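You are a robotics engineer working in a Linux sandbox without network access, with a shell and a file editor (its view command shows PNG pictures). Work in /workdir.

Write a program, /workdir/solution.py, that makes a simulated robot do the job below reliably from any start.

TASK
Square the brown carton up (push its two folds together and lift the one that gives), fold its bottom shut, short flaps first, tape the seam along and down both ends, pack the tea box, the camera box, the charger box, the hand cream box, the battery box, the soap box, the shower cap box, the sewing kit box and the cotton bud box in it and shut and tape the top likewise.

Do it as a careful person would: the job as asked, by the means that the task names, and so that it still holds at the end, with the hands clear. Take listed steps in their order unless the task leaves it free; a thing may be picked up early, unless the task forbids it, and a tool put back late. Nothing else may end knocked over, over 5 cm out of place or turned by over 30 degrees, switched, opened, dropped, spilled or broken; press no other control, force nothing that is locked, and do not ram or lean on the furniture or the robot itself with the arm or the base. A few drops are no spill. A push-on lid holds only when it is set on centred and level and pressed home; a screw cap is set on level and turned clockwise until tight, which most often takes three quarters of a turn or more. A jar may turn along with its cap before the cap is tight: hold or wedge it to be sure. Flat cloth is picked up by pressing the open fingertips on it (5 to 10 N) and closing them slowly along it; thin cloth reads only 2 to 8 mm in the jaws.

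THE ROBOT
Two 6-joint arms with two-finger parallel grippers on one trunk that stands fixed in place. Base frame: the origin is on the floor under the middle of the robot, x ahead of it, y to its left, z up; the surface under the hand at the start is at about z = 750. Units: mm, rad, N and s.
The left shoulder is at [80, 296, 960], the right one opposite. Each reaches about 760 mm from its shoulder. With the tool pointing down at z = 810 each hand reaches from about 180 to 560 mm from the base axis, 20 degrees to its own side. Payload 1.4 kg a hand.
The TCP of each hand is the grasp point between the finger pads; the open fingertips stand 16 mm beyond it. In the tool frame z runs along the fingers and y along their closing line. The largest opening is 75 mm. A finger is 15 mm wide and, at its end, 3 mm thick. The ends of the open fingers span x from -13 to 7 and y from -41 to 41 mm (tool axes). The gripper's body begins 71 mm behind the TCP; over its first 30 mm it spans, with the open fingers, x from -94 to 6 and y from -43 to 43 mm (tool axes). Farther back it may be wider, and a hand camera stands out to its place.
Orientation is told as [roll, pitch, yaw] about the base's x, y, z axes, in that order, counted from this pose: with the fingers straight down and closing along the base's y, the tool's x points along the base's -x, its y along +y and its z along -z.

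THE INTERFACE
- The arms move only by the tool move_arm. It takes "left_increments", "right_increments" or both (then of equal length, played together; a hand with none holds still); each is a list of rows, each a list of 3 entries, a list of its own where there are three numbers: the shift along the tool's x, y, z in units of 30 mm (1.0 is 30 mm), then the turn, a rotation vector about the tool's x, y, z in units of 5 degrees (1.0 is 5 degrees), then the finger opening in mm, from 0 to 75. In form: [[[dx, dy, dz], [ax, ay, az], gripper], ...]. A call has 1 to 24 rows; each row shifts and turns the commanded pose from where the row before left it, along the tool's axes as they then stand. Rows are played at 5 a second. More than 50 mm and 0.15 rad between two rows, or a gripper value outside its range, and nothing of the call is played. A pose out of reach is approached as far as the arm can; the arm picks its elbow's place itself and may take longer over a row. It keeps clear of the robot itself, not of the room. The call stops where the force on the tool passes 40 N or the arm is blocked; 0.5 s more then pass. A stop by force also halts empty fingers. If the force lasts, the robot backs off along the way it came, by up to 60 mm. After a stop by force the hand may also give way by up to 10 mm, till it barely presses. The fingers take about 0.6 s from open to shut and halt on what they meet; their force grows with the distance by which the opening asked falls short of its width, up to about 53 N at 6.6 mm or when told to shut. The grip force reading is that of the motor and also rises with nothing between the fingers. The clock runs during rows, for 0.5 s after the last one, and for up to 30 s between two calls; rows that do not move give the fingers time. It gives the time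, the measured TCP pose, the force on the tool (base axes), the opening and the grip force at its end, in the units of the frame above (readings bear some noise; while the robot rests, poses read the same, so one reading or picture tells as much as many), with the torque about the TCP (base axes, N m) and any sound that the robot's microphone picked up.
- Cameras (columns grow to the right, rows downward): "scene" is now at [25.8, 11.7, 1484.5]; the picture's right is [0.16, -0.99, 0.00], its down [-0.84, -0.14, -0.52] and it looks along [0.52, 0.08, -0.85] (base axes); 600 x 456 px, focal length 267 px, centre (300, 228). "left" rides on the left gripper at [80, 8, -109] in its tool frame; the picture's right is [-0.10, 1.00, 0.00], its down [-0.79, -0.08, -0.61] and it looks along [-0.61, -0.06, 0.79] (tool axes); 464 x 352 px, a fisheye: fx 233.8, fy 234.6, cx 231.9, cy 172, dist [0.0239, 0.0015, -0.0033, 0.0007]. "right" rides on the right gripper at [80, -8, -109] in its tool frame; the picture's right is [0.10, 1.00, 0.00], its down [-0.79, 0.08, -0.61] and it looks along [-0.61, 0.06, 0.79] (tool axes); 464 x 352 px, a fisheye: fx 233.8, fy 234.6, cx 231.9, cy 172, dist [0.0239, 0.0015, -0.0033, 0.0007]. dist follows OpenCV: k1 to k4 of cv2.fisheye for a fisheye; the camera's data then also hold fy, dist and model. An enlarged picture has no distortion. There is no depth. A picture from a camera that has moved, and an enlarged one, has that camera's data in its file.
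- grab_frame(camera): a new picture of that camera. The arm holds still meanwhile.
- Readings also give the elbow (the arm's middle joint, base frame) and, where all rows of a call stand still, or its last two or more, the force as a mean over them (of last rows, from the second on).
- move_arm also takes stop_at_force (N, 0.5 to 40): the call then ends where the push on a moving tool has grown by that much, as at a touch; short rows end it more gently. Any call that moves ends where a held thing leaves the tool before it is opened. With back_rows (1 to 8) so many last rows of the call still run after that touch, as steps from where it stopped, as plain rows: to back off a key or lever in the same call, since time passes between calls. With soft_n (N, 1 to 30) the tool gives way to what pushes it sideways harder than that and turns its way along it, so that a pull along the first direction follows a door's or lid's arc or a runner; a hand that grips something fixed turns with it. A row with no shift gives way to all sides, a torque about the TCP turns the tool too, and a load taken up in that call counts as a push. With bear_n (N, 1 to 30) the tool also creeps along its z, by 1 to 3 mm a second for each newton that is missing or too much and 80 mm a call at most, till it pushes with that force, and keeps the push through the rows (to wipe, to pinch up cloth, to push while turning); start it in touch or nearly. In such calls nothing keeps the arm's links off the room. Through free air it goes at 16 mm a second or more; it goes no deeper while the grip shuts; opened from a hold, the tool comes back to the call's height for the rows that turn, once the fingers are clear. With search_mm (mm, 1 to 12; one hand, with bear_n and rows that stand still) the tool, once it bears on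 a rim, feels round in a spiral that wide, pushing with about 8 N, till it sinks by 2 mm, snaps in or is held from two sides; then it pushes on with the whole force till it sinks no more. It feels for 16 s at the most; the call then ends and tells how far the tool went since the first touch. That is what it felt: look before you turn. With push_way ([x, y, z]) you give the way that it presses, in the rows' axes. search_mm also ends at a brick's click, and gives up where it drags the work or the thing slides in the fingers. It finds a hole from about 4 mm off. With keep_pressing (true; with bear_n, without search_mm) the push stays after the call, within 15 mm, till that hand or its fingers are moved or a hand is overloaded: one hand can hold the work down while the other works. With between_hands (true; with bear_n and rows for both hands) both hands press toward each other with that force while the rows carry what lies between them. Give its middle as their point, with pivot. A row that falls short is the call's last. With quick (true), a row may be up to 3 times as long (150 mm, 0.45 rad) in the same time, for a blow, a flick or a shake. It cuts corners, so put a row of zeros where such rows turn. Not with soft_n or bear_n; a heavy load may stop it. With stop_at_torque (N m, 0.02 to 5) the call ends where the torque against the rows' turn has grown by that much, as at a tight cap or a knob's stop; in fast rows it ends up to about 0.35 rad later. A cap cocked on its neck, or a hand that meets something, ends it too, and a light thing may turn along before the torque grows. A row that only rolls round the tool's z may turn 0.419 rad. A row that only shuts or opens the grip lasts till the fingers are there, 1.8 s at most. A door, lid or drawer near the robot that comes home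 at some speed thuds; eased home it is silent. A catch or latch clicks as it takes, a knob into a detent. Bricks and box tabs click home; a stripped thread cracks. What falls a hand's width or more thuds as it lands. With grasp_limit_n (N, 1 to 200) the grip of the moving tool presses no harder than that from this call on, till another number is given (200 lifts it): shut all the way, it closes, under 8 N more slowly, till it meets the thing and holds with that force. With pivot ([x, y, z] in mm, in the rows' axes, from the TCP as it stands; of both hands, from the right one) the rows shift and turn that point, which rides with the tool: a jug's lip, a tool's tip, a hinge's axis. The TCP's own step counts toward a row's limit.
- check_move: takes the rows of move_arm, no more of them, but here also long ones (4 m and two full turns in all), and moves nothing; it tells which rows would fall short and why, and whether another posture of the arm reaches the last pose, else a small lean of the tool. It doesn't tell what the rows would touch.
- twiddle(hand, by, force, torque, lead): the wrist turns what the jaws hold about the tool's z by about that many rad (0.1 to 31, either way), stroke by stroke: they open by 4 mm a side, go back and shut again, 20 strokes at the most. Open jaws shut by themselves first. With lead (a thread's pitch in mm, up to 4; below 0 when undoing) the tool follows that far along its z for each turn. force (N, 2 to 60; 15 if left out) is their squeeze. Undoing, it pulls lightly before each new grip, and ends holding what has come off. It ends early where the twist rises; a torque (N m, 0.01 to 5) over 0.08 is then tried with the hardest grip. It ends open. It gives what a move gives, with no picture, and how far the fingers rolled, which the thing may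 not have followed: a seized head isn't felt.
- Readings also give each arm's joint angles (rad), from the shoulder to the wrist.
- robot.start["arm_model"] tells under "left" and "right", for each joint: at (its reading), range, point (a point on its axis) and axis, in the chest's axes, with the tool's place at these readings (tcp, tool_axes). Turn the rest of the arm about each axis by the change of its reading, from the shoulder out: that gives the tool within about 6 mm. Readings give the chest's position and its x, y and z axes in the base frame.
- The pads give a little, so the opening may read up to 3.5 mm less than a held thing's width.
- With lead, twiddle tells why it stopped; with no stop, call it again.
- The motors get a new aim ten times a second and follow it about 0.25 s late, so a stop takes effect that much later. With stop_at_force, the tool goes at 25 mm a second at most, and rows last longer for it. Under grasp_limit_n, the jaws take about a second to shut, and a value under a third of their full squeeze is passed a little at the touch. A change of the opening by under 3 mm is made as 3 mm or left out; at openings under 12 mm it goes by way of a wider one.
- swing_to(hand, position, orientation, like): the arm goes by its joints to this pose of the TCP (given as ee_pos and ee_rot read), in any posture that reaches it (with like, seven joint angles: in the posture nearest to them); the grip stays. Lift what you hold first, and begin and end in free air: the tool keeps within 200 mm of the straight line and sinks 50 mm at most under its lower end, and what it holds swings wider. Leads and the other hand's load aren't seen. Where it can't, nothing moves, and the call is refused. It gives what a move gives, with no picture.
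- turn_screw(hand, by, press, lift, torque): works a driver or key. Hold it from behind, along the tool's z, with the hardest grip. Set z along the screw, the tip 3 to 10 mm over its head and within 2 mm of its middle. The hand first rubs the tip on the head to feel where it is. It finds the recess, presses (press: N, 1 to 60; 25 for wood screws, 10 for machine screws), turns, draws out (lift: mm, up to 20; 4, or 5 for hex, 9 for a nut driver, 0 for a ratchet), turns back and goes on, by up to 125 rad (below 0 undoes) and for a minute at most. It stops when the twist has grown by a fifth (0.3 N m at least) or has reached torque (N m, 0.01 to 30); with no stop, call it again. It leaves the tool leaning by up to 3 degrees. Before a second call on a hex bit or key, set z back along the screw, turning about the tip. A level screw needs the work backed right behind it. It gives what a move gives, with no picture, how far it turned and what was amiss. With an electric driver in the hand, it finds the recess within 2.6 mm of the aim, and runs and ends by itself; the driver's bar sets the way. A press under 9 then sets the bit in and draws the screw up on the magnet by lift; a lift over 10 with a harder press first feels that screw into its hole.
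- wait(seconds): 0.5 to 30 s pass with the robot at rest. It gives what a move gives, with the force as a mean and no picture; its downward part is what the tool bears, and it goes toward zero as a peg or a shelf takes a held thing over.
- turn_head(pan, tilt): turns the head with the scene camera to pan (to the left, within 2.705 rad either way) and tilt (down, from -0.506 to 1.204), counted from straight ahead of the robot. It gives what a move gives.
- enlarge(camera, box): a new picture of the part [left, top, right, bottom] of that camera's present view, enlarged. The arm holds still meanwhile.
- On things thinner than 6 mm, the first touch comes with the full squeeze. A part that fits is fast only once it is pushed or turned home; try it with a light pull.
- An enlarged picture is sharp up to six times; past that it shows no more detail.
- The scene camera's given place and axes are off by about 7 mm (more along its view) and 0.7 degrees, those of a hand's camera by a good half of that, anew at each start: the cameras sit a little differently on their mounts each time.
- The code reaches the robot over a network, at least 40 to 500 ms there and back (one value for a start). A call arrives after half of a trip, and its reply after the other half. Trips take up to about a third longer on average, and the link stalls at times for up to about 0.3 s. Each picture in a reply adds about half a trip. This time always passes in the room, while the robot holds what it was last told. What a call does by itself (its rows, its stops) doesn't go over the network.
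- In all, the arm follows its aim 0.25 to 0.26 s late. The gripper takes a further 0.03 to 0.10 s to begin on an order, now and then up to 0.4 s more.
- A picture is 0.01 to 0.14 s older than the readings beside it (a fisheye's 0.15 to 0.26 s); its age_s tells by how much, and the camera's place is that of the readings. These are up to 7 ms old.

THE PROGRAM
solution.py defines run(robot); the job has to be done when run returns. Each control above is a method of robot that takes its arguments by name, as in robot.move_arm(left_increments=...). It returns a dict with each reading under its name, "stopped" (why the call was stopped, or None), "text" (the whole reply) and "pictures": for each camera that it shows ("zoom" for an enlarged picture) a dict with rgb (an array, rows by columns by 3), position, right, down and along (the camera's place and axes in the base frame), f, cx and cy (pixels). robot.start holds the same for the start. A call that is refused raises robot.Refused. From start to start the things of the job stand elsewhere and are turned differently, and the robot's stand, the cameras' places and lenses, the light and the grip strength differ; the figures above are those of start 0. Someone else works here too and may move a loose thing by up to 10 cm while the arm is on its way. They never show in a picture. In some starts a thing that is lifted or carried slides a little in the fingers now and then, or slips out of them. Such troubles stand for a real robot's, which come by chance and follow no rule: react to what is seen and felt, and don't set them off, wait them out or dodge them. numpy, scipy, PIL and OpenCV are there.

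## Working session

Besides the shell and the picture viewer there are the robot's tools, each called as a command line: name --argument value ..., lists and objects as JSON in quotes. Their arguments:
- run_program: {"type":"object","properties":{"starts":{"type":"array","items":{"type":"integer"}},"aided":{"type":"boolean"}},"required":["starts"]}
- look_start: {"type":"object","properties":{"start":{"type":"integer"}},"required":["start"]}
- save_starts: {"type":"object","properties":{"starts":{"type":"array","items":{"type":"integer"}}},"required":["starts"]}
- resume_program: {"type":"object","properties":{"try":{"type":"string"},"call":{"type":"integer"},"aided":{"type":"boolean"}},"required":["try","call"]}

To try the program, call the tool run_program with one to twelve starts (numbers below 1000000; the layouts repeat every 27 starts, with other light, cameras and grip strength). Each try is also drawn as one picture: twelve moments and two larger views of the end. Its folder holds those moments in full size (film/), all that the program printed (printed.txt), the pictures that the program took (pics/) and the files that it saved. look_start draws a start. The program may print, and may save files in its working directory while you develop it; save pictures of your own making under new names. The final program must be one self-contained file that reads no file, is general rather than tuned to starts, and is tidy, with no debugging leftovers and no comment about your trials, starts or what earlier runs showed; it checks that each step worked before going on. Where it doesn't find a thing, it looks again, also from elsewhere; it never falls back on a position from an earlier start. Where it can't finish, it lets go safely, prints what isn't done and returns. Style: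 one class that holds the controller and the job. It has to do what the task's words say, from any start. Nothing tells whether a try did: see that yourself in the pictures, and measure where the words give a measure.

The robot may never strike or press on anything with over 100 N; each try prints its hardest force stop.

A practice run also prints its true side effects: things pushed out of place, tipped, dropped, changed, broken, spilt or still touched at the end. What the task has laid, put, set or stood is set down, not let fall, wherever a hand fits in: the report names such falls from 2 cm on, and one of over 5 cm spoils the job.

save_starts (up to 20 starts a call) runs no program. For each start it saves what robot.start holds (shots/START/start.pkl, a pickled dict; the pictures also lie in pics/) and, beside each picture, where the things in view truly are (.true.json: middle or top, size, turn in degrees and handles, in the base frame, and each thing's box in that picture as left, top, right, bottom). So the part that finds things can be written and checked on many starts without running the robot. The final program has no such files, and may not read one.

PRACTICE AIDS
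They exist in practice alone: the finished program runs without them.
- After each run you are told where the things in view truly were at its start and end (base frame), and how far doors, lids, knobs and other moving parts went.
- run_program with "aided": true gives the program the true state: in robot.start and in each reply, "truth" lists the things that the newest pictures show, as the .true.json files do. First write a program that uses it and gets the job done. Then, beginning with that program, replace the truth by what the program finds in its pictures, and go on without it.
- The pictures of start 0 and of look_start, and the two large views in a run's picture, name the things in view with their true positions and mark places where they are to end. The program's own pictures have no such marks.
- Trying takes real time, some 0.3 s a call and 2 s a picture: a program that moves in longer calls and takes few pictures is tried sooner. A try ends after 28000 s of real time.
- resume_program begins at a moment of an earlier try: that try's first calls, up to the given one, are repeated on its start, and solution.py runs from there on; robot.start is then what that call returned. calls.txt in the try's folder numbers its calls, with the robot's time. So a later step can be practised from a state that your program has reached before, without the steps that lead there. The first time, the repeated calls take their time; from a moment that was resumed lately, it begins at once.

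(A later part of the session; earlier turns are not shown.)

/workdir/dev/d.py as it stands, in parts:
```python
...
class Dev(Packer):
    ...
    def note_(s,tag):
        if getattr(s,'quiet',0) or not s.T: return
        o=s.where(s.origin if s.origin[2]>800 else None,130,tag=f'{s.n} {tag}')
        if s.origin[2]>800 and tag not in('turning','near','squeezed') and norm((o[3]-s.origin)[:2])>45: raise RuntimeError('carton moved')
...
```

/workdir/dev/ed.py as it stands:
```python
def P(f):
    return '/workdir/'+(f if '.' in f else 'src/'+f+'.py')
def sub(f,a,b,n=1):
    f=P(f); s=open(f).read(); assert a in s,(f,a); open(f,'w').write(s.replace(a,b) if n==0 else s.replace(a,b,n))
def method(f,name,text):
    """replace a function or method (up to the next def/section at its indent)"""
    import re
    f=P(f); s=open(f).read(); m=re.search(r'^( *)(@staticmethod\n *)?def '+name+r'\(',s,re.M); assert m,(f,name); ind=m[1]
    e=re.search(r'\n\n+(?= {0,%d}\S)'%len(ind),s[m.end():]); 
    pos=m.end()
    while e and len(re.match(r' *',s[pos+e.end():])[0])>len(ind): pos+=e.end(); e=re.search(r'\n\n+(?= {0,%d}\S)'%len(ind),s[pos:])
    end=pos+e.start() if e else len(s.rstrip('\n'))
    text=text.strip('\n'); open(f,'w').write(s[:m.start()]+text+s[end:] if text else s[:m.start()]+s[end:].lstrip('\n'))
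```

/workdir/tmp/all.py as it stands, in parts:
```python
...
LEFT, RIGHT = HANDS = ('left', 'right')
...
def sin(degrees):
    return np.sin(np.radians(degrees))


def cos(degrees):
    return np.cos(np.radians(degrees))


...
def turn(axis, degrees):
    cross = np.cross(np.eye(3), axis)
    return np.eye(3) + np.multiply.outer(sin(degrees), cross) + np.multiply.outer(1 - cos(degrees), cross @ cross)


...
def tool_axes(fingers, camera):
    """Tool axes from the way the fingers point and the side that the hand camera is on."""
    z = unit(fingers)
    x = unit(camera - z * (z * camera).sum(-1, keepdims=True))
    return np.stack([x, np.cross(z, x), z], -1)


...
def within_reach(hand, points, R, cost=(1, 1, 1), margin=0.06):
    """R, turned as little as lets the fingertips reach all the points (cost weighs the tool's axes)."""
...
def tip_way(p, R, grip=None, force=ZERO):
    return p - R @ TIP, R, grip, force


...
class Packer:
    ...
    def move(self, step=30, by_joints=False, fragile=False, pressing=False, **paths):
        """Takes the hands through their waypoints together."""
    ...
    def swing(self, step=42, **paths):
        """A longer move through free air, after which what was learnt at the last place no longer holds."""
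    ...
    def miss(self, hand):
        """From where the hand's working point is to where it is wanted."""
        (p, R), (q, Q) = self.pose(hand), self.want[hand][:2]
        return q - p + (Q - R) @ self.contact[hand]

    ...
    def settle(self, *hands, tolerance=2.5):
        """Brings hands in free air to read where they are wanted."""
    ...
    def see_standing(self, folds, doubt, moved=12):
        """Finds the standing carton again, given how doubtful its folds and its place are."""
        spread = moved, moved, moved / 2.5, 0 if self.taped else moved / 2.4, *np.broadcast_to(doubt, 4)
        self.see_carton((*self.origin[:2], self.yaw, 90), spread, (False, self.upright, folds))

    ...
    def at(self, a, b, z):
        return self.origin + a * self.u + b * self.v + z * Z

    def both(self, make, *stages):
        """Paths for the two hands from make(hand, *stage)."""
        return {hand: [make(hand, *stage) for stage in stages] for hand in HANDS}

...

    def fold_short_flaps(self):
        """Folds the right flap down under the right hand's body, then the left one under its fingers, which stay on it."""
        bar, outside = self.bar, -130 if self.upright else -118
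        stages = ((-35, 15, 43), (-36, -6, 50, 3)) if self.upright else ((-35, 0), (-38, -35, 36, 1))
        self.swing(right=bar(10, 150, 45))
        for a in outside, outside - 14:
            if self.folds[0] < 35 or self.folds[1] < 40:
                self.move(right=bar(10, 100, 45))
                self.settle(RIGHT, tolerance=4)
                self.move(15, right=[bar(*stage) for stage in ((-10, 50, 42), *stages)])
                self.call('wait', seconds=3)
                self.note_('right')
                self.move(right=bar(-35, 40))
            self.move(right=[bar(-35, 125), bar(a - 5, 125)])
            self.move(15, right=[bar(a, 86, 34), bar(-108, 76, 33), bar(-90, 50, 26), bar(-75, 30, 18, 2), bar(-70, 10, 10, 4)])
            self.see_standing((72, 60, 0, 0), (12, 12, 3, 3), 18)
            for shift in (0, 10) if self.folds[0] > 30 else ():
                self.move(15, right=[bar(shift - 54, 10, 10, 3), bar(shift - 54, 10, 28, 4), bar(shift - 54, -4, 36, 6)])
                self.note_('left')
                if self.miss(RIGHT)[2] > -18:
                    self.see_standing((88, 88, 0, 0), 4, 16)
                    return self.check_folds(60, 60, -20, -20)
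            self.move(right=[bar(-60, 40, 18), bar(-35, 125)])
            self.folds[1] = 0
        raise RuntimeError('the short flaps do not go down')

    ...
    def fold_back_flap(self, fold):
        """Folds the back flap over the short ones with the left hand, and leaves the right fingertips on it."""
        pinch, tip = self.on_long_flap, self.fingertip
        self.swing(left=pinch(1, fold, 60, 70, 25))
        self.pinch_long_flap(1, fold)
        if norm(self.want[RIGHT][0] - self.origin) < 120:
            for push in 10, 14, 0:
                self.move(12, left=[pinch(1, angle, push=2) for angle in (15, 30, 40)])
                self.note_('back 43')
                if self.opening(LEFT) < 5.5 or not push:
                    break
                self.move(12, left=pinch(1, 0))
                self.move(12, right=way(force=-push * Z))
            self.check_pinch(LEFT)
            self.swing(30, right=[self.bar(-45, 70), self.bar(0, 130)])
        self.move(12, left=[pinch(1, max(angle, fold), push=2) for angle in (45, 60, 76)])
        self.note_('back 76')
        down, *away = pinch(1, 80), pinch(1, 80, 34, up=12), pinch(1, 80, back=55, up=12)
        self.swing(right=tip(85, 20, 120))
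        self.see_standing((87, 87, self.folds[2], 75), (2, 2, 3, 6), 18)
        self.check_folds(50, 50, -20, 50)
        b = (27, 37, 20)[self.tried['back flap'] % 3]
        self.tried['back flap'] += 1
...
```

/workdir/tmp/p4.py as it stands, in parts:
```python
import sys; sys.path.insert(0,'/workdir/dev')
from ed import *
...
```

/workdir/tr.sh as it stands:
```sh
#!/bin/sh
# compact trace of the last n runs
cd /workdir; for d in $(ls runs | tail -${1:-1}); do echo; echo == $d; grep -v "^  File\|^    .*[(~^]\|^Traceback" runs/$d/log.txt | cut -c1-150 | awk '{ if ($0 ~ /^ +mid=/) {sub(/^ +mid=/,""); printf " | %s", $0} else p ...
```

```bash
cd /workdir && ./tr.sh 2 | sed 's/ move / /; s/,886 / /; s/,802 / /; s/ o0 / /' | awk 'NR>14'
```

```text
325 R -72,-10,46 e3,-2,16 F2,0,6 | 459,-114 y17 sh87 lb50 rb68
328 R -74,-7,18 e-4,-1,8 F-1,3,6 | 465,-140 y18 sh87 lb54
331 carton 472 -138 18 87 72 60 -3 0 S q=0.86 err=[6. 2.] 0.4 sh-0 lb54
332 R -58,-10,15 e-4,-4,5 F-2,-1,3 | 479,-180 y18 sh87 lb55
335 R -55,-13,7 e-1,-3,-3 F-2,-2,4 | 479,-180 y18 sh87 lb71
338 R -55,-12,0 e-1,-1,4 F-2,-2,7 | 479,-180 y17 sh88 lb81
341 carton 486 -178 18 87 88 88 -3 -2 S q=0.88 err=[6. 2.] 0.4 sh-0 lb81
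342 L -151,87,82 e0,3,-2 F-2,-2,1 o60 | 479,-180 y17 sh88 lb81
345 L -125,86,59 e1,2,-1 F-2,0,2 o60 | 479,-180 y17 sh88 lb81
348 L -79,84,61 e2,0,-1 F-6,-4,1 o60 | 479,-180 y17 sh88 lb81
351 L -79,86,64 e2,2,2 F-3,-1,0 o3 | 470,-185 y18 sh88 lb81
354 L -83,67,61 e-2,-2,1 F2,5,5 o3 | 460,-188 y18 phi89 r0 sh91 Bb9 lb81
357 L -84,45,64 e-3,-10,10 F0,4,10 o5 | 443,-192 y19 phi87 r0 sh91 Bb9 lb81
360 L -84,42,67 e-3,-5,18 F-4,2,12 o10 | 445,-193,887 y21 phi86 r0 sh91 Bb10 lb81
363 L -78,84,63 e3,0,1 F-5,-7,0 o3 | 471,-190 y19 sh92 lb81
366 R -96,-13,-8 e1,-1,-4 F-4,-3,9 | 471,-190 y19 sh92 lb96
369 L -81,71,59 e0,2,-1 F4,5,1 o3 | 469,-190 y19 sh92 Bb12 lb96
TEXT 372 the right forearm leant on something, up to 8 N
372 L -87,59,58 e-6,4,4 F1,5,10 o5 | 463,-189,884 y22 phi89 r-0 sh92 Bb13 lb96
TEXT 375 the right forearm leant on something, up to 8 N
375 L -88,54,59 e-7,8,11 F1,7,11 o10 | 460,-188,884 y23 phi89 r-0 sh92 Bb13 lb96
TEXT 378 the right forearm leant on something, up to 8 N
378 L -78,83,63 e3,-1,1 F-1,-6,-3 o3 | 472,-192,885 y20 sh92 lb103
381 R -87,-12,-19 e10,1,-15 F-4,-3,9 | 472,-192,885 y20 sh92 lb113
TEXT 384 the right forearm leant on something, up to 8 N
384 L -80,75,59 e1,6,-1 F6,5,2 o3 | 477,-192 y21 sh92 Bb13 lb118
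TEXT 387 the right forearm leant on something, up to 9 N
387 L -85,63,58 e-5,8,3 F4,6,11 o5 | 472,-190,885 y24 phi89 r0 sh93 Bb14 lb118
TEXT 390 the right forearm leant on something, up to 10 N
390 L -87,57,58 e-6,11,10 F1,7,11 o9 | 469,-189,884 y26 phi89 r-0 sh93 Bb14 lb118
RuntimeError: the left hand does not hold its flap
== 131_start24

563 R 11,-14,149 e1,-1,-1 F-2,-11,-4 | 521,-129 y5 sh88 Bt-6 lt7 rt7
566 R 11,-14,99 e1,-1,-1 F2,5,2 | 521,-129 y5 sh88 Bt-6 lt7 rt7
569 R -15,-11,67 e-5,1,17 F0,0,6 | 521,-129 y5 sh88 Bt-6 lt7 rt39
572 R -39,-12,32 e-4,1,17 F-2,-6,5 | 521,-129 y5 sh88 Bt-6 lt7 rt72
575 R -39,-13,16 e-3,1,22 F-3,-7,13 | 521,-129 y5 sh88 Bt-6 lt7 rt100
579 R -34,-12,36 e1,-1,-4 F1,-1,-3 | 521,-129 y5 sh88 Bt-6 lt7 rt57
582 R -36,-13,120 e-1,-1,-5 F0,-5,-3 | 521,-129 y5 sh88 Bt-6 lt7 rt57
585 R -136,-13,127 e-1,-2,2 F0,-1,0 | 521,-129 y5 sh88 Bt-6 lt7
588 R -132,-14,86 e-2,-3,0 F0,-5,0 | 521,-130 y5 sh88 Bt-6 lb90 lt7
591 R -113,-11,82 e-5,-1,6 F-2,6,3 | 521,-130 y5 sh88 Bt-6 lb90 lt12
594 R -108,-10,79 e-18,-1,29 F0,2,9 | 521,-129 y5 sh88 Bt-6 lt15
597 R -78,-7,59 e-3,0,29 F3,-1,8 | 521,-129 y5 sh88 Bt-6 lt44
600 R -74,-13,11 e-4,-7,1 F2,-10,4 | 521,-130 y5 sh88 Bt-6 lb90 lt77
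603 carton 516 -134 7 90 72 60 0 0 S q=0.81 err=[-6. -4.] 2.0 sh-2 Bt-6 lb90 lt77
604 R -69,-12,8 e-15,-6,-2 F-4,2,2 | 522,-130 y5 sh88 Bt-6 lb90 lt79
607 R -65,-14,12 e-11,-4,2 F-4,-4,6 | 522,-139 y6 sh88 Bt-6 lb90 lt75
610 R -64,-16,2 e-10,-5,6 F-3,-2,9 | 525,-148 y7 sh88 Bt-6 lb90 lt84
613 carton 520 -153 9 90 88 88 -5 -4 S q=0.86 err=[-5. -4.] 1.5 sh-2 Bt-6 lb90 lt84
614 L -155,83,86 e1,-1,2 F0,0,-1 o60 | 524,-149 y7 sh88 Bt-6 lb90 lt84
617 L -130,81,62 e0,-3,1 F0,4,1 o60 | 524,-149 y7 sh88 Bt-6 lb90 lt84
620 L -84,82,62 e1,-2,-1 F-5,-6,2 o60 | 524,-149 y7 sh88 Bt-6 lb90 lt84
623 L -86,87,62 e-1,3,0 F-3,-1,0 o3 | 524,-150 y9 sh88 Bt-6 lb90 lt85
626 L -85,73,59 e0,4,-1 F4,7,1 o3 | 524,-151 y10 sh88 Bt-6 ft15 lb90 lt86
629 L -87,59,56 e-2,5,1 F5,7,2 o3 | 521,-150 y11 sh89 Bt-6 ft25 lb90 lt86
632 L -88,49,49 e-3,3,0 F0,0,4 o3 | 521,-149 y12 sh88 Bt-6 ft36 lb90 lt89
635 R -44,-15,69 e1,-4,-1 F-2,-7,-2 | 521,-150 y12 sh88 Bt-6 ft37 lt88 rt84
638 R 1,-13,128 e1,-2,-2 F-2,-8,-3 | 521,-150 y12 sh88 Bt-6 ft37 lb90 lt88
641 L -86,44,46 e-1,1,1 F0,2,4 o3 | 520,-150 y11 sh88 Bt-6 ft42 lb90 lt88
644 L -85,35,34 e0,1,1 F2,0,6 o3 | 517,-151 y10 sh88 Bt-6 ft59 lb90 lt89
647 L -84,29,21 e1,1,3 F2,1,4 o3 | 517,-151 y10 sh88 Bt-6 ft75 lb90 lt89
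650 R 85,18,113 e0,-2,-7 F0,-4,-3 | 517,-151 y10 sh88 ft75 lb90 lt89 rt88
653 carton 512 -160 10 90 87 86 -2 73 S q=0.92 err=[-5. -9.] -0.2 sh-2 ft75 lb90 lt89 rt88
654 R 73,23,50 e3,-4,-10 F-1,-5,-3 | 517,-151 y10 sh88 ft75 lb90 lt89 rt88
657 R 72,24,23 e2,-3,-1 F1,1,3 | 517,-151 y10 sh88 ft75 lt89 rt88
660 L -90,40,19 e1,2,5 F0,-1,6 o3 R 73,23,17 e3,-4,3 F2,5,12 | 517,-151 y10 sh88 ft77 lt89 rt89
663 L -90,40,35 e0,3,9 F1,3,-1 o34 | 517,-151 y10 sh88 ft76 lt89 rt88
666 L -148,39,22 e-2,-1,-4 F2,3,-4 o34 | 518,-151 y10 sh88 ft77 lt89 rt89
669 R 75,31,3 e5,4,-4 F2,6,8 | 518,-151 y10 sh88 ft90 lt90 rt90
```

```bash
cd /workdir && cat > tmp/p5.py <<'E'
import sys; sys.path.insert(0,'/workdir/dev')
from ed import *
J='d_job'
method(J,'bar','''    def bar(self, a, z, lean=44, push=0, b=-6):
        """The right hand with the slope of its fingers level, or less so, and its wrist leaning away from the back flap."""
        R = turn(self.u, 18) @ tool_axes(-self.u * sin(lean) - Z * cos(lean), -self.u)
        return tip_way(self.at(a, b, z), within_reach(RIGHT, self.at(a, b, z), R, (1, 3, 1.2), 0.04), 0, -push * Z)
''')
method(J,'fold_short_flaps','''    def fold_short_flaps(self):
        """Folds the right flap down under the right hand's heel, then the left one under its fingers; it stays on both."""
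        bar, shift = self.bar, 0
        self.swing(right=bar(10, 150))
        for _ in range(3):
            self.move(right=bar(10, 100))
            self.settle(RIGHT, tolerance=4)
            self.move(15, right=[bar(-10, 55, 44, 3), bar(-33, 20, 44, 3), bar(-36, -2, 46, 6) if self.upright else bar(-40, -24, 38, 4)])
            self.note_('right')
            start = min(self.folds[0], 20)
            arc = [(shift - 143 + 84 * sin(fold), 84 * cos(fold) - 2) for fold in (start, 32, 50, 68, 80)]
            self.move(right=[bar(-35, 40), bar(-35, 125), bar(arc[0][0] - 5, 125, 33)])
            self.move(15, right=[bar(*arc[0], 33), *[bar(*point, 33, push) for point, push in zip(arc[1:], (4, 3, 3, 3))],
                                 bar(shift - 59, -3, 43, 6)])
            self.note_('left')
            jammed = self.miss(RIGHT)[2] < -18
            self.see_standing((88, 88, 0, 0), 4, 16)
            if not jammed and min(self.folds[:2]) > 60:
                return
            shift += 10 if jammed else -12
            self.move(right=[bar(-60, 60), bar(-60, 125), bar(10, 125)])
        raise RuntimeError('the short flaps do not go down')
''')
sub(J,"[self.bar(-45, 70), self.bar(0, 130)]","[self.bar(-45, 70, b=-30), self.bar(0, 130, b=-35)]")
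sub(J,"for push in 10, 14, 0:","for push in 9, 0:")
E
python3 tmp/p5.py; cat src/*.py > tmp/all.py; grep -n "def hand_parts" -A14 src/a_head.py
```

```text
186:def hand_parts(opening):
187-    """Points on the outside of a hand in its tool frame: the two fingers, the body with the wrist, the camera."""
188-    depth, share = grid((0, 12, 24, 38, 52, 68), (0, 0.5, 1)).T
189-    finger = np.c_[6 - (11 + 1.35 * depth) * share, opening / 2 + 3 + depth * (0.33 - 0.18 * share), 17 - depth]
190-    body = np.r_[grid((-97, -45, 6), (-43, 0, 43), (-60,)), grid((-125, -68, -12, 45), (-45, 45), (-150, -215))]
191-    return finger, finger * (1, -1, 1), body, grid((72, 104), (-22, 22), (-134, -102))
192-
193-
194-def gap(block, points):
195-    """How far points are from an upright cuboid (below 0: inside it)."""
196-    beyond = np.abs((points - block.centre) @ turn(Z, block.yaw)) - block.half
197-    return norm(np.maximum(beyond, 0)) + np.minimum(beyond.max(-1), 0)
198-
199-
200-def corners(block, *shares):
```

resume_program --try "127_start26" --call 289 --aided true

```text
start 26: the program ran to its end; ended at 506 s after 105 calls; force stops 0; side effects: post carton back bottom is still touched; picture: runs/132_start26/film.png
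truly, at the start (base frame, mm): tea box middle [594.0, 316.0, 773.0], turned -145.0 degrees; brown carton inside top [448.0, -106.0, 838.0], turned -85.0 degrees; camera box middle [490.0, 210.0, 772.0], turned -94.0 degrees; charger box middle [465.0, 292.0, 767.0], turned -3.0 degrees; hand cream box middle [517.0, 127.0, 768.0], turned 164.0 degrees; battery box middle [672.0, 154.0, 764.0], turned -59.0 degrees; soap box middle [418.0, 131.0, 762.0], turned 0.0 degrees; shower cap box middle [706.0, -89.0, 762.0], turned -38.0 degrees; sewing kit box middle [613.0, 62.0, 760.0], turned -128.0 degrees; cotton bud box middle [713.0, -225.0, 761.0], turned 88.0 degrees; brown carton left bottom flap middle [400.0, -75.0, 759.0], turned to 0.0 degrees (shut 90.0, open 0.0); brown carton front bottom flap middle [399.0, -111.0, 752.0], turned to 0.0 degrees (shut 90.0, open 0.0); brown carton left wall middle [490.0, -67.0, 759.0], turned to 2.0 degrees (shut 90.0, open 0.0); brown carton back bottom flap middle [414.0, -280.0, 762.0], turned to 0.0 degrees (shut 90.0, open 0.0); brown carton back wall middle [508.0, -272.0, 762.0], turned to 178.0 degrees (shut 90.0, open 0.0); brown carton left top flap middle [579.0, -59.0, 759.0], turned to 0.0 degrees (shut 90.0, open 0.0)
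truly, at the end (base frame, mm): brown carton middle [372.0, -149.0, 886.0], turned -69.0 degrees; tea box middle [594.0, 316.0, 773.0], turned -145.0 degrees; brown carton inside top [453.0, -119.0, 931.0], turned -69.0 degrees; camera box middle [515.0, 388.0, 772.0], turned -169.0 degrees; charger box middle [465.0, 292.0, 767.0], turned -3.0 degrees; hand cream box middle [423.0, 377.0, 768.0], turned -172.0 degrees; battery box middle [651.0, 213.0, 764.0], turned -94.0 degrees; soap box middle [393.0, 231.0, 762.0], turned -26.0 degrees; shower cap box middle [394.0, 314.0, 762.0], turned 2.0 degrees; sewing kit box middle [543.0, 231.0, 760.0], turned 161.0 degrees; cotton bud box middle [575.0, 166.0, 761.0], turned -179.0 degrees; brown carton right bottom flap middle [479.0, -191.0, 933.0], turned to 89.9 degrees (shut 90.0, open 0.0); brown carton back bottom flap middle [492.0, -99.0, 937.0], turned to 90.2 degrees (shut 90.0, open 0.0); brown carton right wall middle [495.0, -231.0, 886.0], turned to 91.4 degrees (shut 90.0, open 0.0); brown carton left wall middle [410.0, -3.0, 886.0], turned to 91.4 degrees (shut 90.0, open 0.0); brown carton left bottom flap middle [426.0, -43.0, 933.0], turned to 89.9 degrees (shut 90.0, open 0.0)
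truly, parts that move: brown carton left bottom flap turns from 90 (shut) to 0 (open) degrees: 0 at the start, 0 to 98 on the way, 89.9 at the end; brown carton front bottom flap turns from 90 (shut) to 0 (open) degrees: 0 at the start, -1.5 to 0 on the way, -1.4 at the end; brown carton left wall turns from 90 (shut) to 0 (open) degrees: 2 at the start, 2 to 91.4 on the way, 91.4 at the end; brown carton back bottom flap turns from 90 (shut) to 0 (open) degrees: 0 at the start, -2.1 to 90.2 on the way, 90.2 at the end; brown carton back wall turns from 90 (shut) to 0 (open) degrees: 178 at the start, 88.6 to 178 on the way, 88.6 at the end; brown carton left top flap turns from 90 (shut) to 0 (open) degrees: 0 at the start, 0 to 0 on the way, 0 at the end; brown carton right bottom flap turns from 90 (shut) to 0 (open) degrees: 21.7 at the start, 21.7 to 89.9 on the way, 89.9 at the end; brown carton right wall turns from 90 (shut) to 0 (open) degrees: 83.9 at the start, 83.9 to 91.4 on the way, 91.4 at the end
```

resume_program --try "127_start24" --call 561 --aided true

```text
start 24: the program ran to its end; ended at 1024 s after 102 calls; force stops 0; side effects: post carton front top is still touched; picture: runs/133_start24/film.png
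truly, at the start (base frame, mm): tea box middle [413.0, 332.0, 773.0], turned 5.0 degrees; brown carton inside top [393.0, 41.0, 838.0], turned -93.0 degrees; camera box middle [359.0, 435.0, 772.0], turned 169.0 degrees; charger box middle [443.0, 225.0, 767.0], turned -83.0 degrees; hand cream box middle [557.0, 316.0, 768.0], turned -51.0 degrees; battery box middle [664.0, 123.0, 764.0], turned 40.0 degrees; soap box middle [354.0, 220.0, 762.0], turned -152.0 degrees; shower cap box middle [543.0, 217.0, 762.0], turned -125.0 degrees; sewing kit box middle [630.0, 225.0, 760.0], turned -39.0 degrees; cotton bud box middle [670.0, 32.0, 761.0], turned 120.0 degrees; brown carton back bottom flap middle [336.0, -126.0, 762.0], turned to 0.0 degrees (shut 90.0, open 0.0); brown carton front bottom flap middle [344.0, 44.0, 752.0], turned to 0.0 degrees (shut 90.0, open 0.0); brown carton left bottom flap middle [350.0, 79.0, 759.0], turned to 0.0 degrees (shut 90.0, open 0.0); brown carton back wall middle [430.0, -130.0, 762.0], turned to 178.0 degrees (shut 90.0, open 0.0); brown carton left wall middle [440.0, 74.0, 759.0], turned to 2.0 degrees (shut 90.0, open 0.0); brown carton back top flap middle [524.0, -135.0, 762.0], turned to 0.0 degrees (shut 90.0, open 0.0)
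truly, at the end (base frame, mm): brown carton middle [604.0, -130.0, 802.0], turned -79.0 degrees; tea box middle [533.0, -95.0, 780.0], turned -79.0 degrees; camera box middle [559.0, -181.0, 779.0], turned 104.0 degrees; battery box middle [538.0, -97.0, 817.0], turned -79.0 degrees; soap box middle [470.0, -116.0, 805.0], turned 102.0 degrees; shower cap box middle [561.0, -185.0, 814.0], turned 101.0 degrees; cotton bud box middle [488.0, -201.0, 822.0], turned 101.0 degrees; brown carton right top flap middle [533.0, -227.0, 849.0], turned to 89.9 degrees (shut 90.0, open 0.0); brown carton left wall middle [495.0, -30.0, 802.0], turned to 88.0 degrees (shut 90.0, open 0.0); brown carton right wall middle [542.0, -269.0, 802.0], turned to 88.0 degrees (shut 90.0, open 0.0); brown carton left top flap middle [505.0, -72.0, 849.0], turned to 89.9 degrees (shut 90.0, open 0.0); brown carton front top flap middle [561.0, -139.0, 853.0], turned to 90.2 degrees (shut 90.0, open 0.0); brown carton back top flap middle [430.0, -170.0, 896.0], turned to -5.6 degrees (shut 90.0, open 0.0); brown carton front bottom flap middle [561.0, -139.0, 752.0], turned to 90.0 degrees (shut 90.0, open 0.0); brown carton back wall middle [434.0, -169.0, 802.0], turned to 92.0 degrees (shut 90.0, open 0.0); blue tape gun middle [456.0, -544.0, 779.0], turned 30.0 degrees
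truly, parts that move: brown carton back bottom flap turns from 90 (shut) to 0 (open) degrees: 0 at the start, 0 to 90 on the way, 90 at the end; brown carton front bottom flap turns from 90 (shut) to 0 (open) degrees: 0 at the start, 0 to 90 on the way, 90 at the end; brown carton left bottom flap turns from 90 (shut) to 0 (open) degrees: 0 at the start, 0 to 89.7 on the way, 89.7 at the end; brown carton back wall turns from 90 (shut) to 0 (open) degrees: 178 at the start, 91.9 to 178 on the way, 92 at the end; brown carton left wall turns from 90 (shut) to 0 (open) degrees: 2 at the start, 2 to 88.1 on the way, 88 at the end; brown carton back top flap turns from 90 (shut) to 0 (open) degrees: 0 at the start, -5.6 to 0 on the way, -5.6 at the end; brown carton right top flap turns from 90 (shut) to 0 (open) degrees: 6.8 at the start, 6.8 to 100.3 on the way, 89.9 at the end; brown carton right wall turns from 90 (shut) to 0 (open) degrees: 88.1 at the start, 88 to 88.1 on the way, 88 at the end
```

```bash
cd /workdir && ./tr.sh 2 | sed 's/ move / /; s/,886 / /; s/,802 / /; s/ o0 / /; s/ lb90//; s/ F[-0-9,]*//g' | grep -v "o60"
```

```text
== 132_start26

291 R 13,-7,151 e3,-1,1 | 454,-114 y21 sh84 lb21 rb22
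294 R 9,-10,102 e-1,-4,2 | 454,-114 y21 sh84 lb21 rb22
297 R 11,-6,97 e1,0,-3 | 454,-114 y21 sh84 lb21 rb22
300 R -12,-3,66 e-2,3,11 | 455,-115 y20 sh84 lb21 rb40
303 R -32,-2,28 e1,4,8 | 459,-114 y18 sh87 lb21 rb73
306 R -32,3,-23 e8,9,1 | 459,-113 y18 sh88 lb21
309 R -31,-5,38 e4,1,-2 | 457,-116 y18 sh88 lb21 rb66
312 R -32,-5,125 e3,1,0 | 457,-116 y18 sh88 lb21 rb66
315 R -119,-5,124 e1,1,-1 | 457,-116 y18 sh88 lb21 rb66
318 R -114,-3,75 e0,3,-2 | 457,-116 y18 sh88 lb21
321 R -96,-6,65 e3,0,-4 | 457,-116 y18 sh87 lb34 rb65
324 R -81,-7,53 e-2,-1,1 | 458,-116 y18 sh87 lb47 rb65
327 R -65,-8,30 e0,-2,1 | 460,-116 y18 sh87 lb65 rb66
330 R -60,-7,16 e0,-1,3 | 460,-116 y18 sh87 lb75 rb75
333 R -60,-8,-11 e-1,-2,-8 | 460,-116 y18 sh88 lb97
336 carton 468 -114 18 88 92 88 -4 -2 S q=0.88 err=[7. 2.] 0.2 sh-0 lb97
346 L -80,90,62 e2,6,0 o3 | 458,-118 y19 sh88 lb98
349 L -82,76,58 e0,7,-2 o3 | 457,-118 y21 sh88 Bb13 lb98
TEXT 352 the right forearm leant on something, up to 6 N
352 L -86,68,54 e-4,14,-1 o3 | 467,-114,887 y25 phi90 r1 sh88 Bb26 lb98
TEXT 355 the right forearm leant on something, up to 5 N
355 L -86,58,46 e-5,11,-2 o3 | 464,-115 y23 sh91 Bb39 lb98
358 R -43,-32,68 e2,-2,-2 | 459,-118 y22 sh91 Bb38 lb88 rb85
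361 R 2,-38,130 e2,-3,0 | 459,-118 y22 sh91 Bb38 lb88
364 L -83,49,45 e-1,6,0 o3 | 456,-119,887 y21 sh91 Bb44 lb88
367 L -84,39,33 e-2,6,0 o3 | 455,-118,888 y21 phi90 r1 sh91 Bb59 lb89
370 L -84,34,17 e-3,6,-1 o3 | 454,-117,888 y21 phi90 r1 sh91 Bb75 lb89
373 R 87,20,122 e2,0,2 | 454,-117,888 y21 phi90 r1 sh91 Bb75 lb89 rb88
376 carton 462 -115 21 91 93 86 -2 76 S q=0.89 err=[8. 2.] 0.4 sh-0 Bb75 lb89 rb88
377 R 71,25,59 e1,-2,-1 | 454,-117,888 y21 phi90 r1 sh91 Bb75 lb89 rb88
380 R 72,28,21 e2,1,-3 | 454,-117,888 y21 phi90 r1 sh91 Bb76 lb89 rb88
383 L -81,42,12 e-2,5,-2 o3 R 72,24,11 e2,-3,-3 | 451,-117 y21 sh91 Bb81 lb89 rb89
386 L -82,43,27 e-3,6,1 o34 | 451,-117 y20 sh91 Bb80 lb89 rb89
389 L -132,44,24 e2,2,-2 o34 | 451,-117 y20 sh91 Bb80 lb89 rb89
392 R 72,23,1 e2,-4,-6 | 451,-117 y20 sh91 Bb90 rb90
== 133_start24

563 R 11,-7,149 e1,-1,-1 | 522,-129 y5 sh88 Bt-6 fb90 lt7 rb90 rt7
566 R 10,-8,101 e0,-2,1 | 522,-129 y5 sh88 Bt-6 lt7 rt7
569 R -14,-4,63 e-4,2,8 | 522,-129 y5 sh88 Bt-6 lt7 rt44
572 R -33,-5,26 e0,1,6 | 522,-129 y5 sh88 Bt-6 lt7 rt76
575 R -33,-5,6 e3,1,8 | 522,-129 y5 sh88 Bt-6 lt7 rt100
578 R -35,-3,39 e0,3,-1 | 522,-129 y5 sh88 Bt-6 lt7 rt66
581 R -35,-7,120 e0,-1,-5 | 522,-129 y5 sh88 Bt-6 lt7 rt52
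584 R -139,-8,127 e-1,-2,2 | 522,-129 y5 sh88 Bt-6 lt7 rt52
587 R -132,-7,83 e1,-1,1 | 521,-129 y5 sh88 Bt-6 lt6
590 R -98,-7,70 e1,-1,0 | 521,-129 y5 sh88 Bt-6 lt30
593 R -79,-8,56 e-1,-2,4 | 522,-129 y5 sh88 Bt-6 lt45 rt52
596 R -69,-7,43 e-4,-1,13 | 522,-130 y5 sh88 Bt-6 lt56 rt54
599 R -72,-8,40 e-12,-2,27 | 522,-130 y6 sh88 Bt-6 lt58 rt60
602 R -67,-9,-2 e-8,-3,1 | 529,-145 y9 sh88 Bb90 Bt-6 fb90 lt91
605 carton 523 -150 11 90 88 88 -4 -5 S q=0.85 err=[-7. -4.] 1.5 sh-2 Bb90 Bt-6 fb90 lt91
615 L -84,87,66 e1,3,4 o3 | 528,-148 y12 sh88 Bb90 Bt-6 fb90 lt91 rt96
618 L -85,72,62 e0,3,2 o3 | 527,-148 y12 sh88 Bb90 Bt-6 fb90 ft16 lt91 rt96
621 L -85,58,56 e1,3,2 o3 | 528,-148 y13 sh88 Bb90 Bt-6 fb90 ft30 lt91 rt96
624 L -84,49,50 e1,3,1 o3 | 527,-148 y13 sh88 Bb90 Bt-6 fb90 ft40 lt91 rt96
627 R -41,-30,67 e4,0,-3 | 522,-153 y12 sh88 Bb90 Bt-6 fb90 ft40 lt88 rt84
630 R 2,-36,127 e2,-1,-3 | 522,-153 y12 sh88 Bt-6 fb90 ft40 lt88 rt84
633 L -83,42,48 e2,0,2 o3 | 521,-151 y12 sh88 Bt-6 fb90 ft44 lt89 rt85
636 L -83,32,36 e2,-1,3 o3 | 520,-151 y12 sh88 Bt-6 fb90 ft59 lt89 rt87
639 L -83,25,21 e2,-2,2 o3 | 519,-150 y11 sh88 Bt-6 fb90 ft75 lt89 rt88
642 R 85,17,118 e0,-3,-2 | 519,-149 y11 sh88 Bt-6 fb90 ft76 lt89 rt88
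645 carton 514 -160 11 90 85 87 -2 75 S q=0.93 err=[ -5. -10.] -0.4 sh-2 Bt-6 fb90 ft76 lt89 rt88
646 R 71,25,55 e1,-2,-5 | 519,-150 y11 sh88 Bt-6 fb90 ft76 lt89 rt88
649 R 71,24,23 e1,-3,-1 | 519,-150 y11 sh88 Bt-6 fb90 ft76 lt89 rb90 rt88
652 L -92,37,20 e1,-1,6 o3 R 71,22,16 e1,-5,2 | 519,-149 y11 sh88 Bt-6 fb90 ft78 lt89 rb90 rt89
655 L -92,37,35 e1,-1,9 o34 | 519,-149 y11 sh88 Bt-6 fb90 ft76 lt89 rb90 rt88
658 L -149,38,22 e-1,-2,-4 o34 | 519,-149 y11 sh88 Bt-6 fb90 ft77 lt89 rb90 rt89
661 R 73,29,2 e3,2,-5 | 519,-149 y11 sh88 Bt-6 fb90 ft90 lt90 rb90 rt90
```

```bash
cd /workdir && ls && wc -l src/*.py && cat dev/mk.sh && cat dev/build.py && cat sum.sh rg.sh tr.sh
```

```text
dev
dr.sh
dry.py
last.sh
lg.sh
mont.py
pics
rg.sh
runs
shots
show.sh
solution.py
src
start0
sum.sh
tmp
tr.sh
   216 src/a_head.py
   189 src/a_vision.py
   152 src/a_wcarton.py
    47 src/a_xgun.py
   213 src/b_motion.py
   224 src/c_look.py
   699 src/d_job.py
   278 src/e_boxes.py
   117 src/f_pack.py
    53 src/g_run.py
  2188 total
#!/bin/sh
# loader for development runs: the program is the given files, run in order
cat > /workdir/solution.py <<EOT
import sys, traceback
sys.path.insert(0, '/workdir/dev')
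_log = open('log.txt', 'w', buffering=1)
import types
sys.modules['exp'] = types.ModuleType('exp'); _G = sys.modules['exp'].__dict__
for _f in "$*".split():
    _src = open('/workdir/' + _f).read()
    open('src_' + _f.split('/')[-1], 'w').write(_src)
    exec(compile(_src, _f, 'exec'), _G)
def run(robot):
    out = sys.stdout
    sys.stdout = _log
    try:
        _G['run'](robot)
    except Exception:
        traceback.print_exc(file=_log); print(traceback.format_exc()[-120:], file=out)
    sys.stdout = out
EOT
"""src -> tmp/final.py without the development hooks"""
import glob,re
s=''.join(open(f).read() for f in sorted(glob.glob('/workdir/src/*.py')))
s=re.sub(r'(?m)^ +self\.(note_|troller|report\w*|brief)\(.*\n','',s)
open('/workdir/tmp/final.py','w').write(s); compile(s,'final','exec'); print(len(s.split('\n')),'lines; longest',max(map(len,s.split('\n'))))
#!/bin/sh
# troubles of the last run
cd /workdir; n=$(ls runs | tail -1 | cut -d_ -f1)
for d in runs/${RUN:-$n}_*; do echo == $d; grep -n "TROUBLE\|Trouble\|Not done\|packed and\|STOP\|Error\|leant\|heard False" $d/log.txt | sed 's/; the commanded.*//' | cut -c1-130 | head -${1:-9}; done
#!/bin/sh
# rg.sh RUN START FROM TO: log lines between two call numbers
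cd /workdir; awk -v a=$3 -v b=$4 '{n=($1 ~ /^[0-9]+$/)?$1:(($2 ~ /^[0-9]+$/ && $1 ~ /^(--ck|STOP|TROUBLE|TEXT)$/)?$2:n)} n>=a && n<=b' runs/$1_start$2/log.txt | grep -v "^  File\|^    .*[(~^]\|^Traceback" | sed "s/op=[0-9.]*//g; s/lays \[['a-z, ]*\]/lays/; s/  */ /g; s/\. / /g; s/\.\]/]/g; s/\[ /[/g; s/ None//; s/; the commanded.*//" | cut -c1-${5:-140}
#!/bin/sh
# compact trace of the last n runs
cd /workdir; for d in $(ls runs | tail -${1:-1}); do echo; echo == $d; grep -v "^  File\|^    .*[(~^]\|^Traceback" runs/$d/log.txt | cut -c1-150 | awk '{ if ($0 ~ /^ +mid=/) {sub(/^ +mid=/,""); printf " | %s", $0} else printf "\n%s", $0 }' | sed 's/ phi\(270\|90\) r-\?0//; s/  */ /g; s/; the commanded.*//'; done
```

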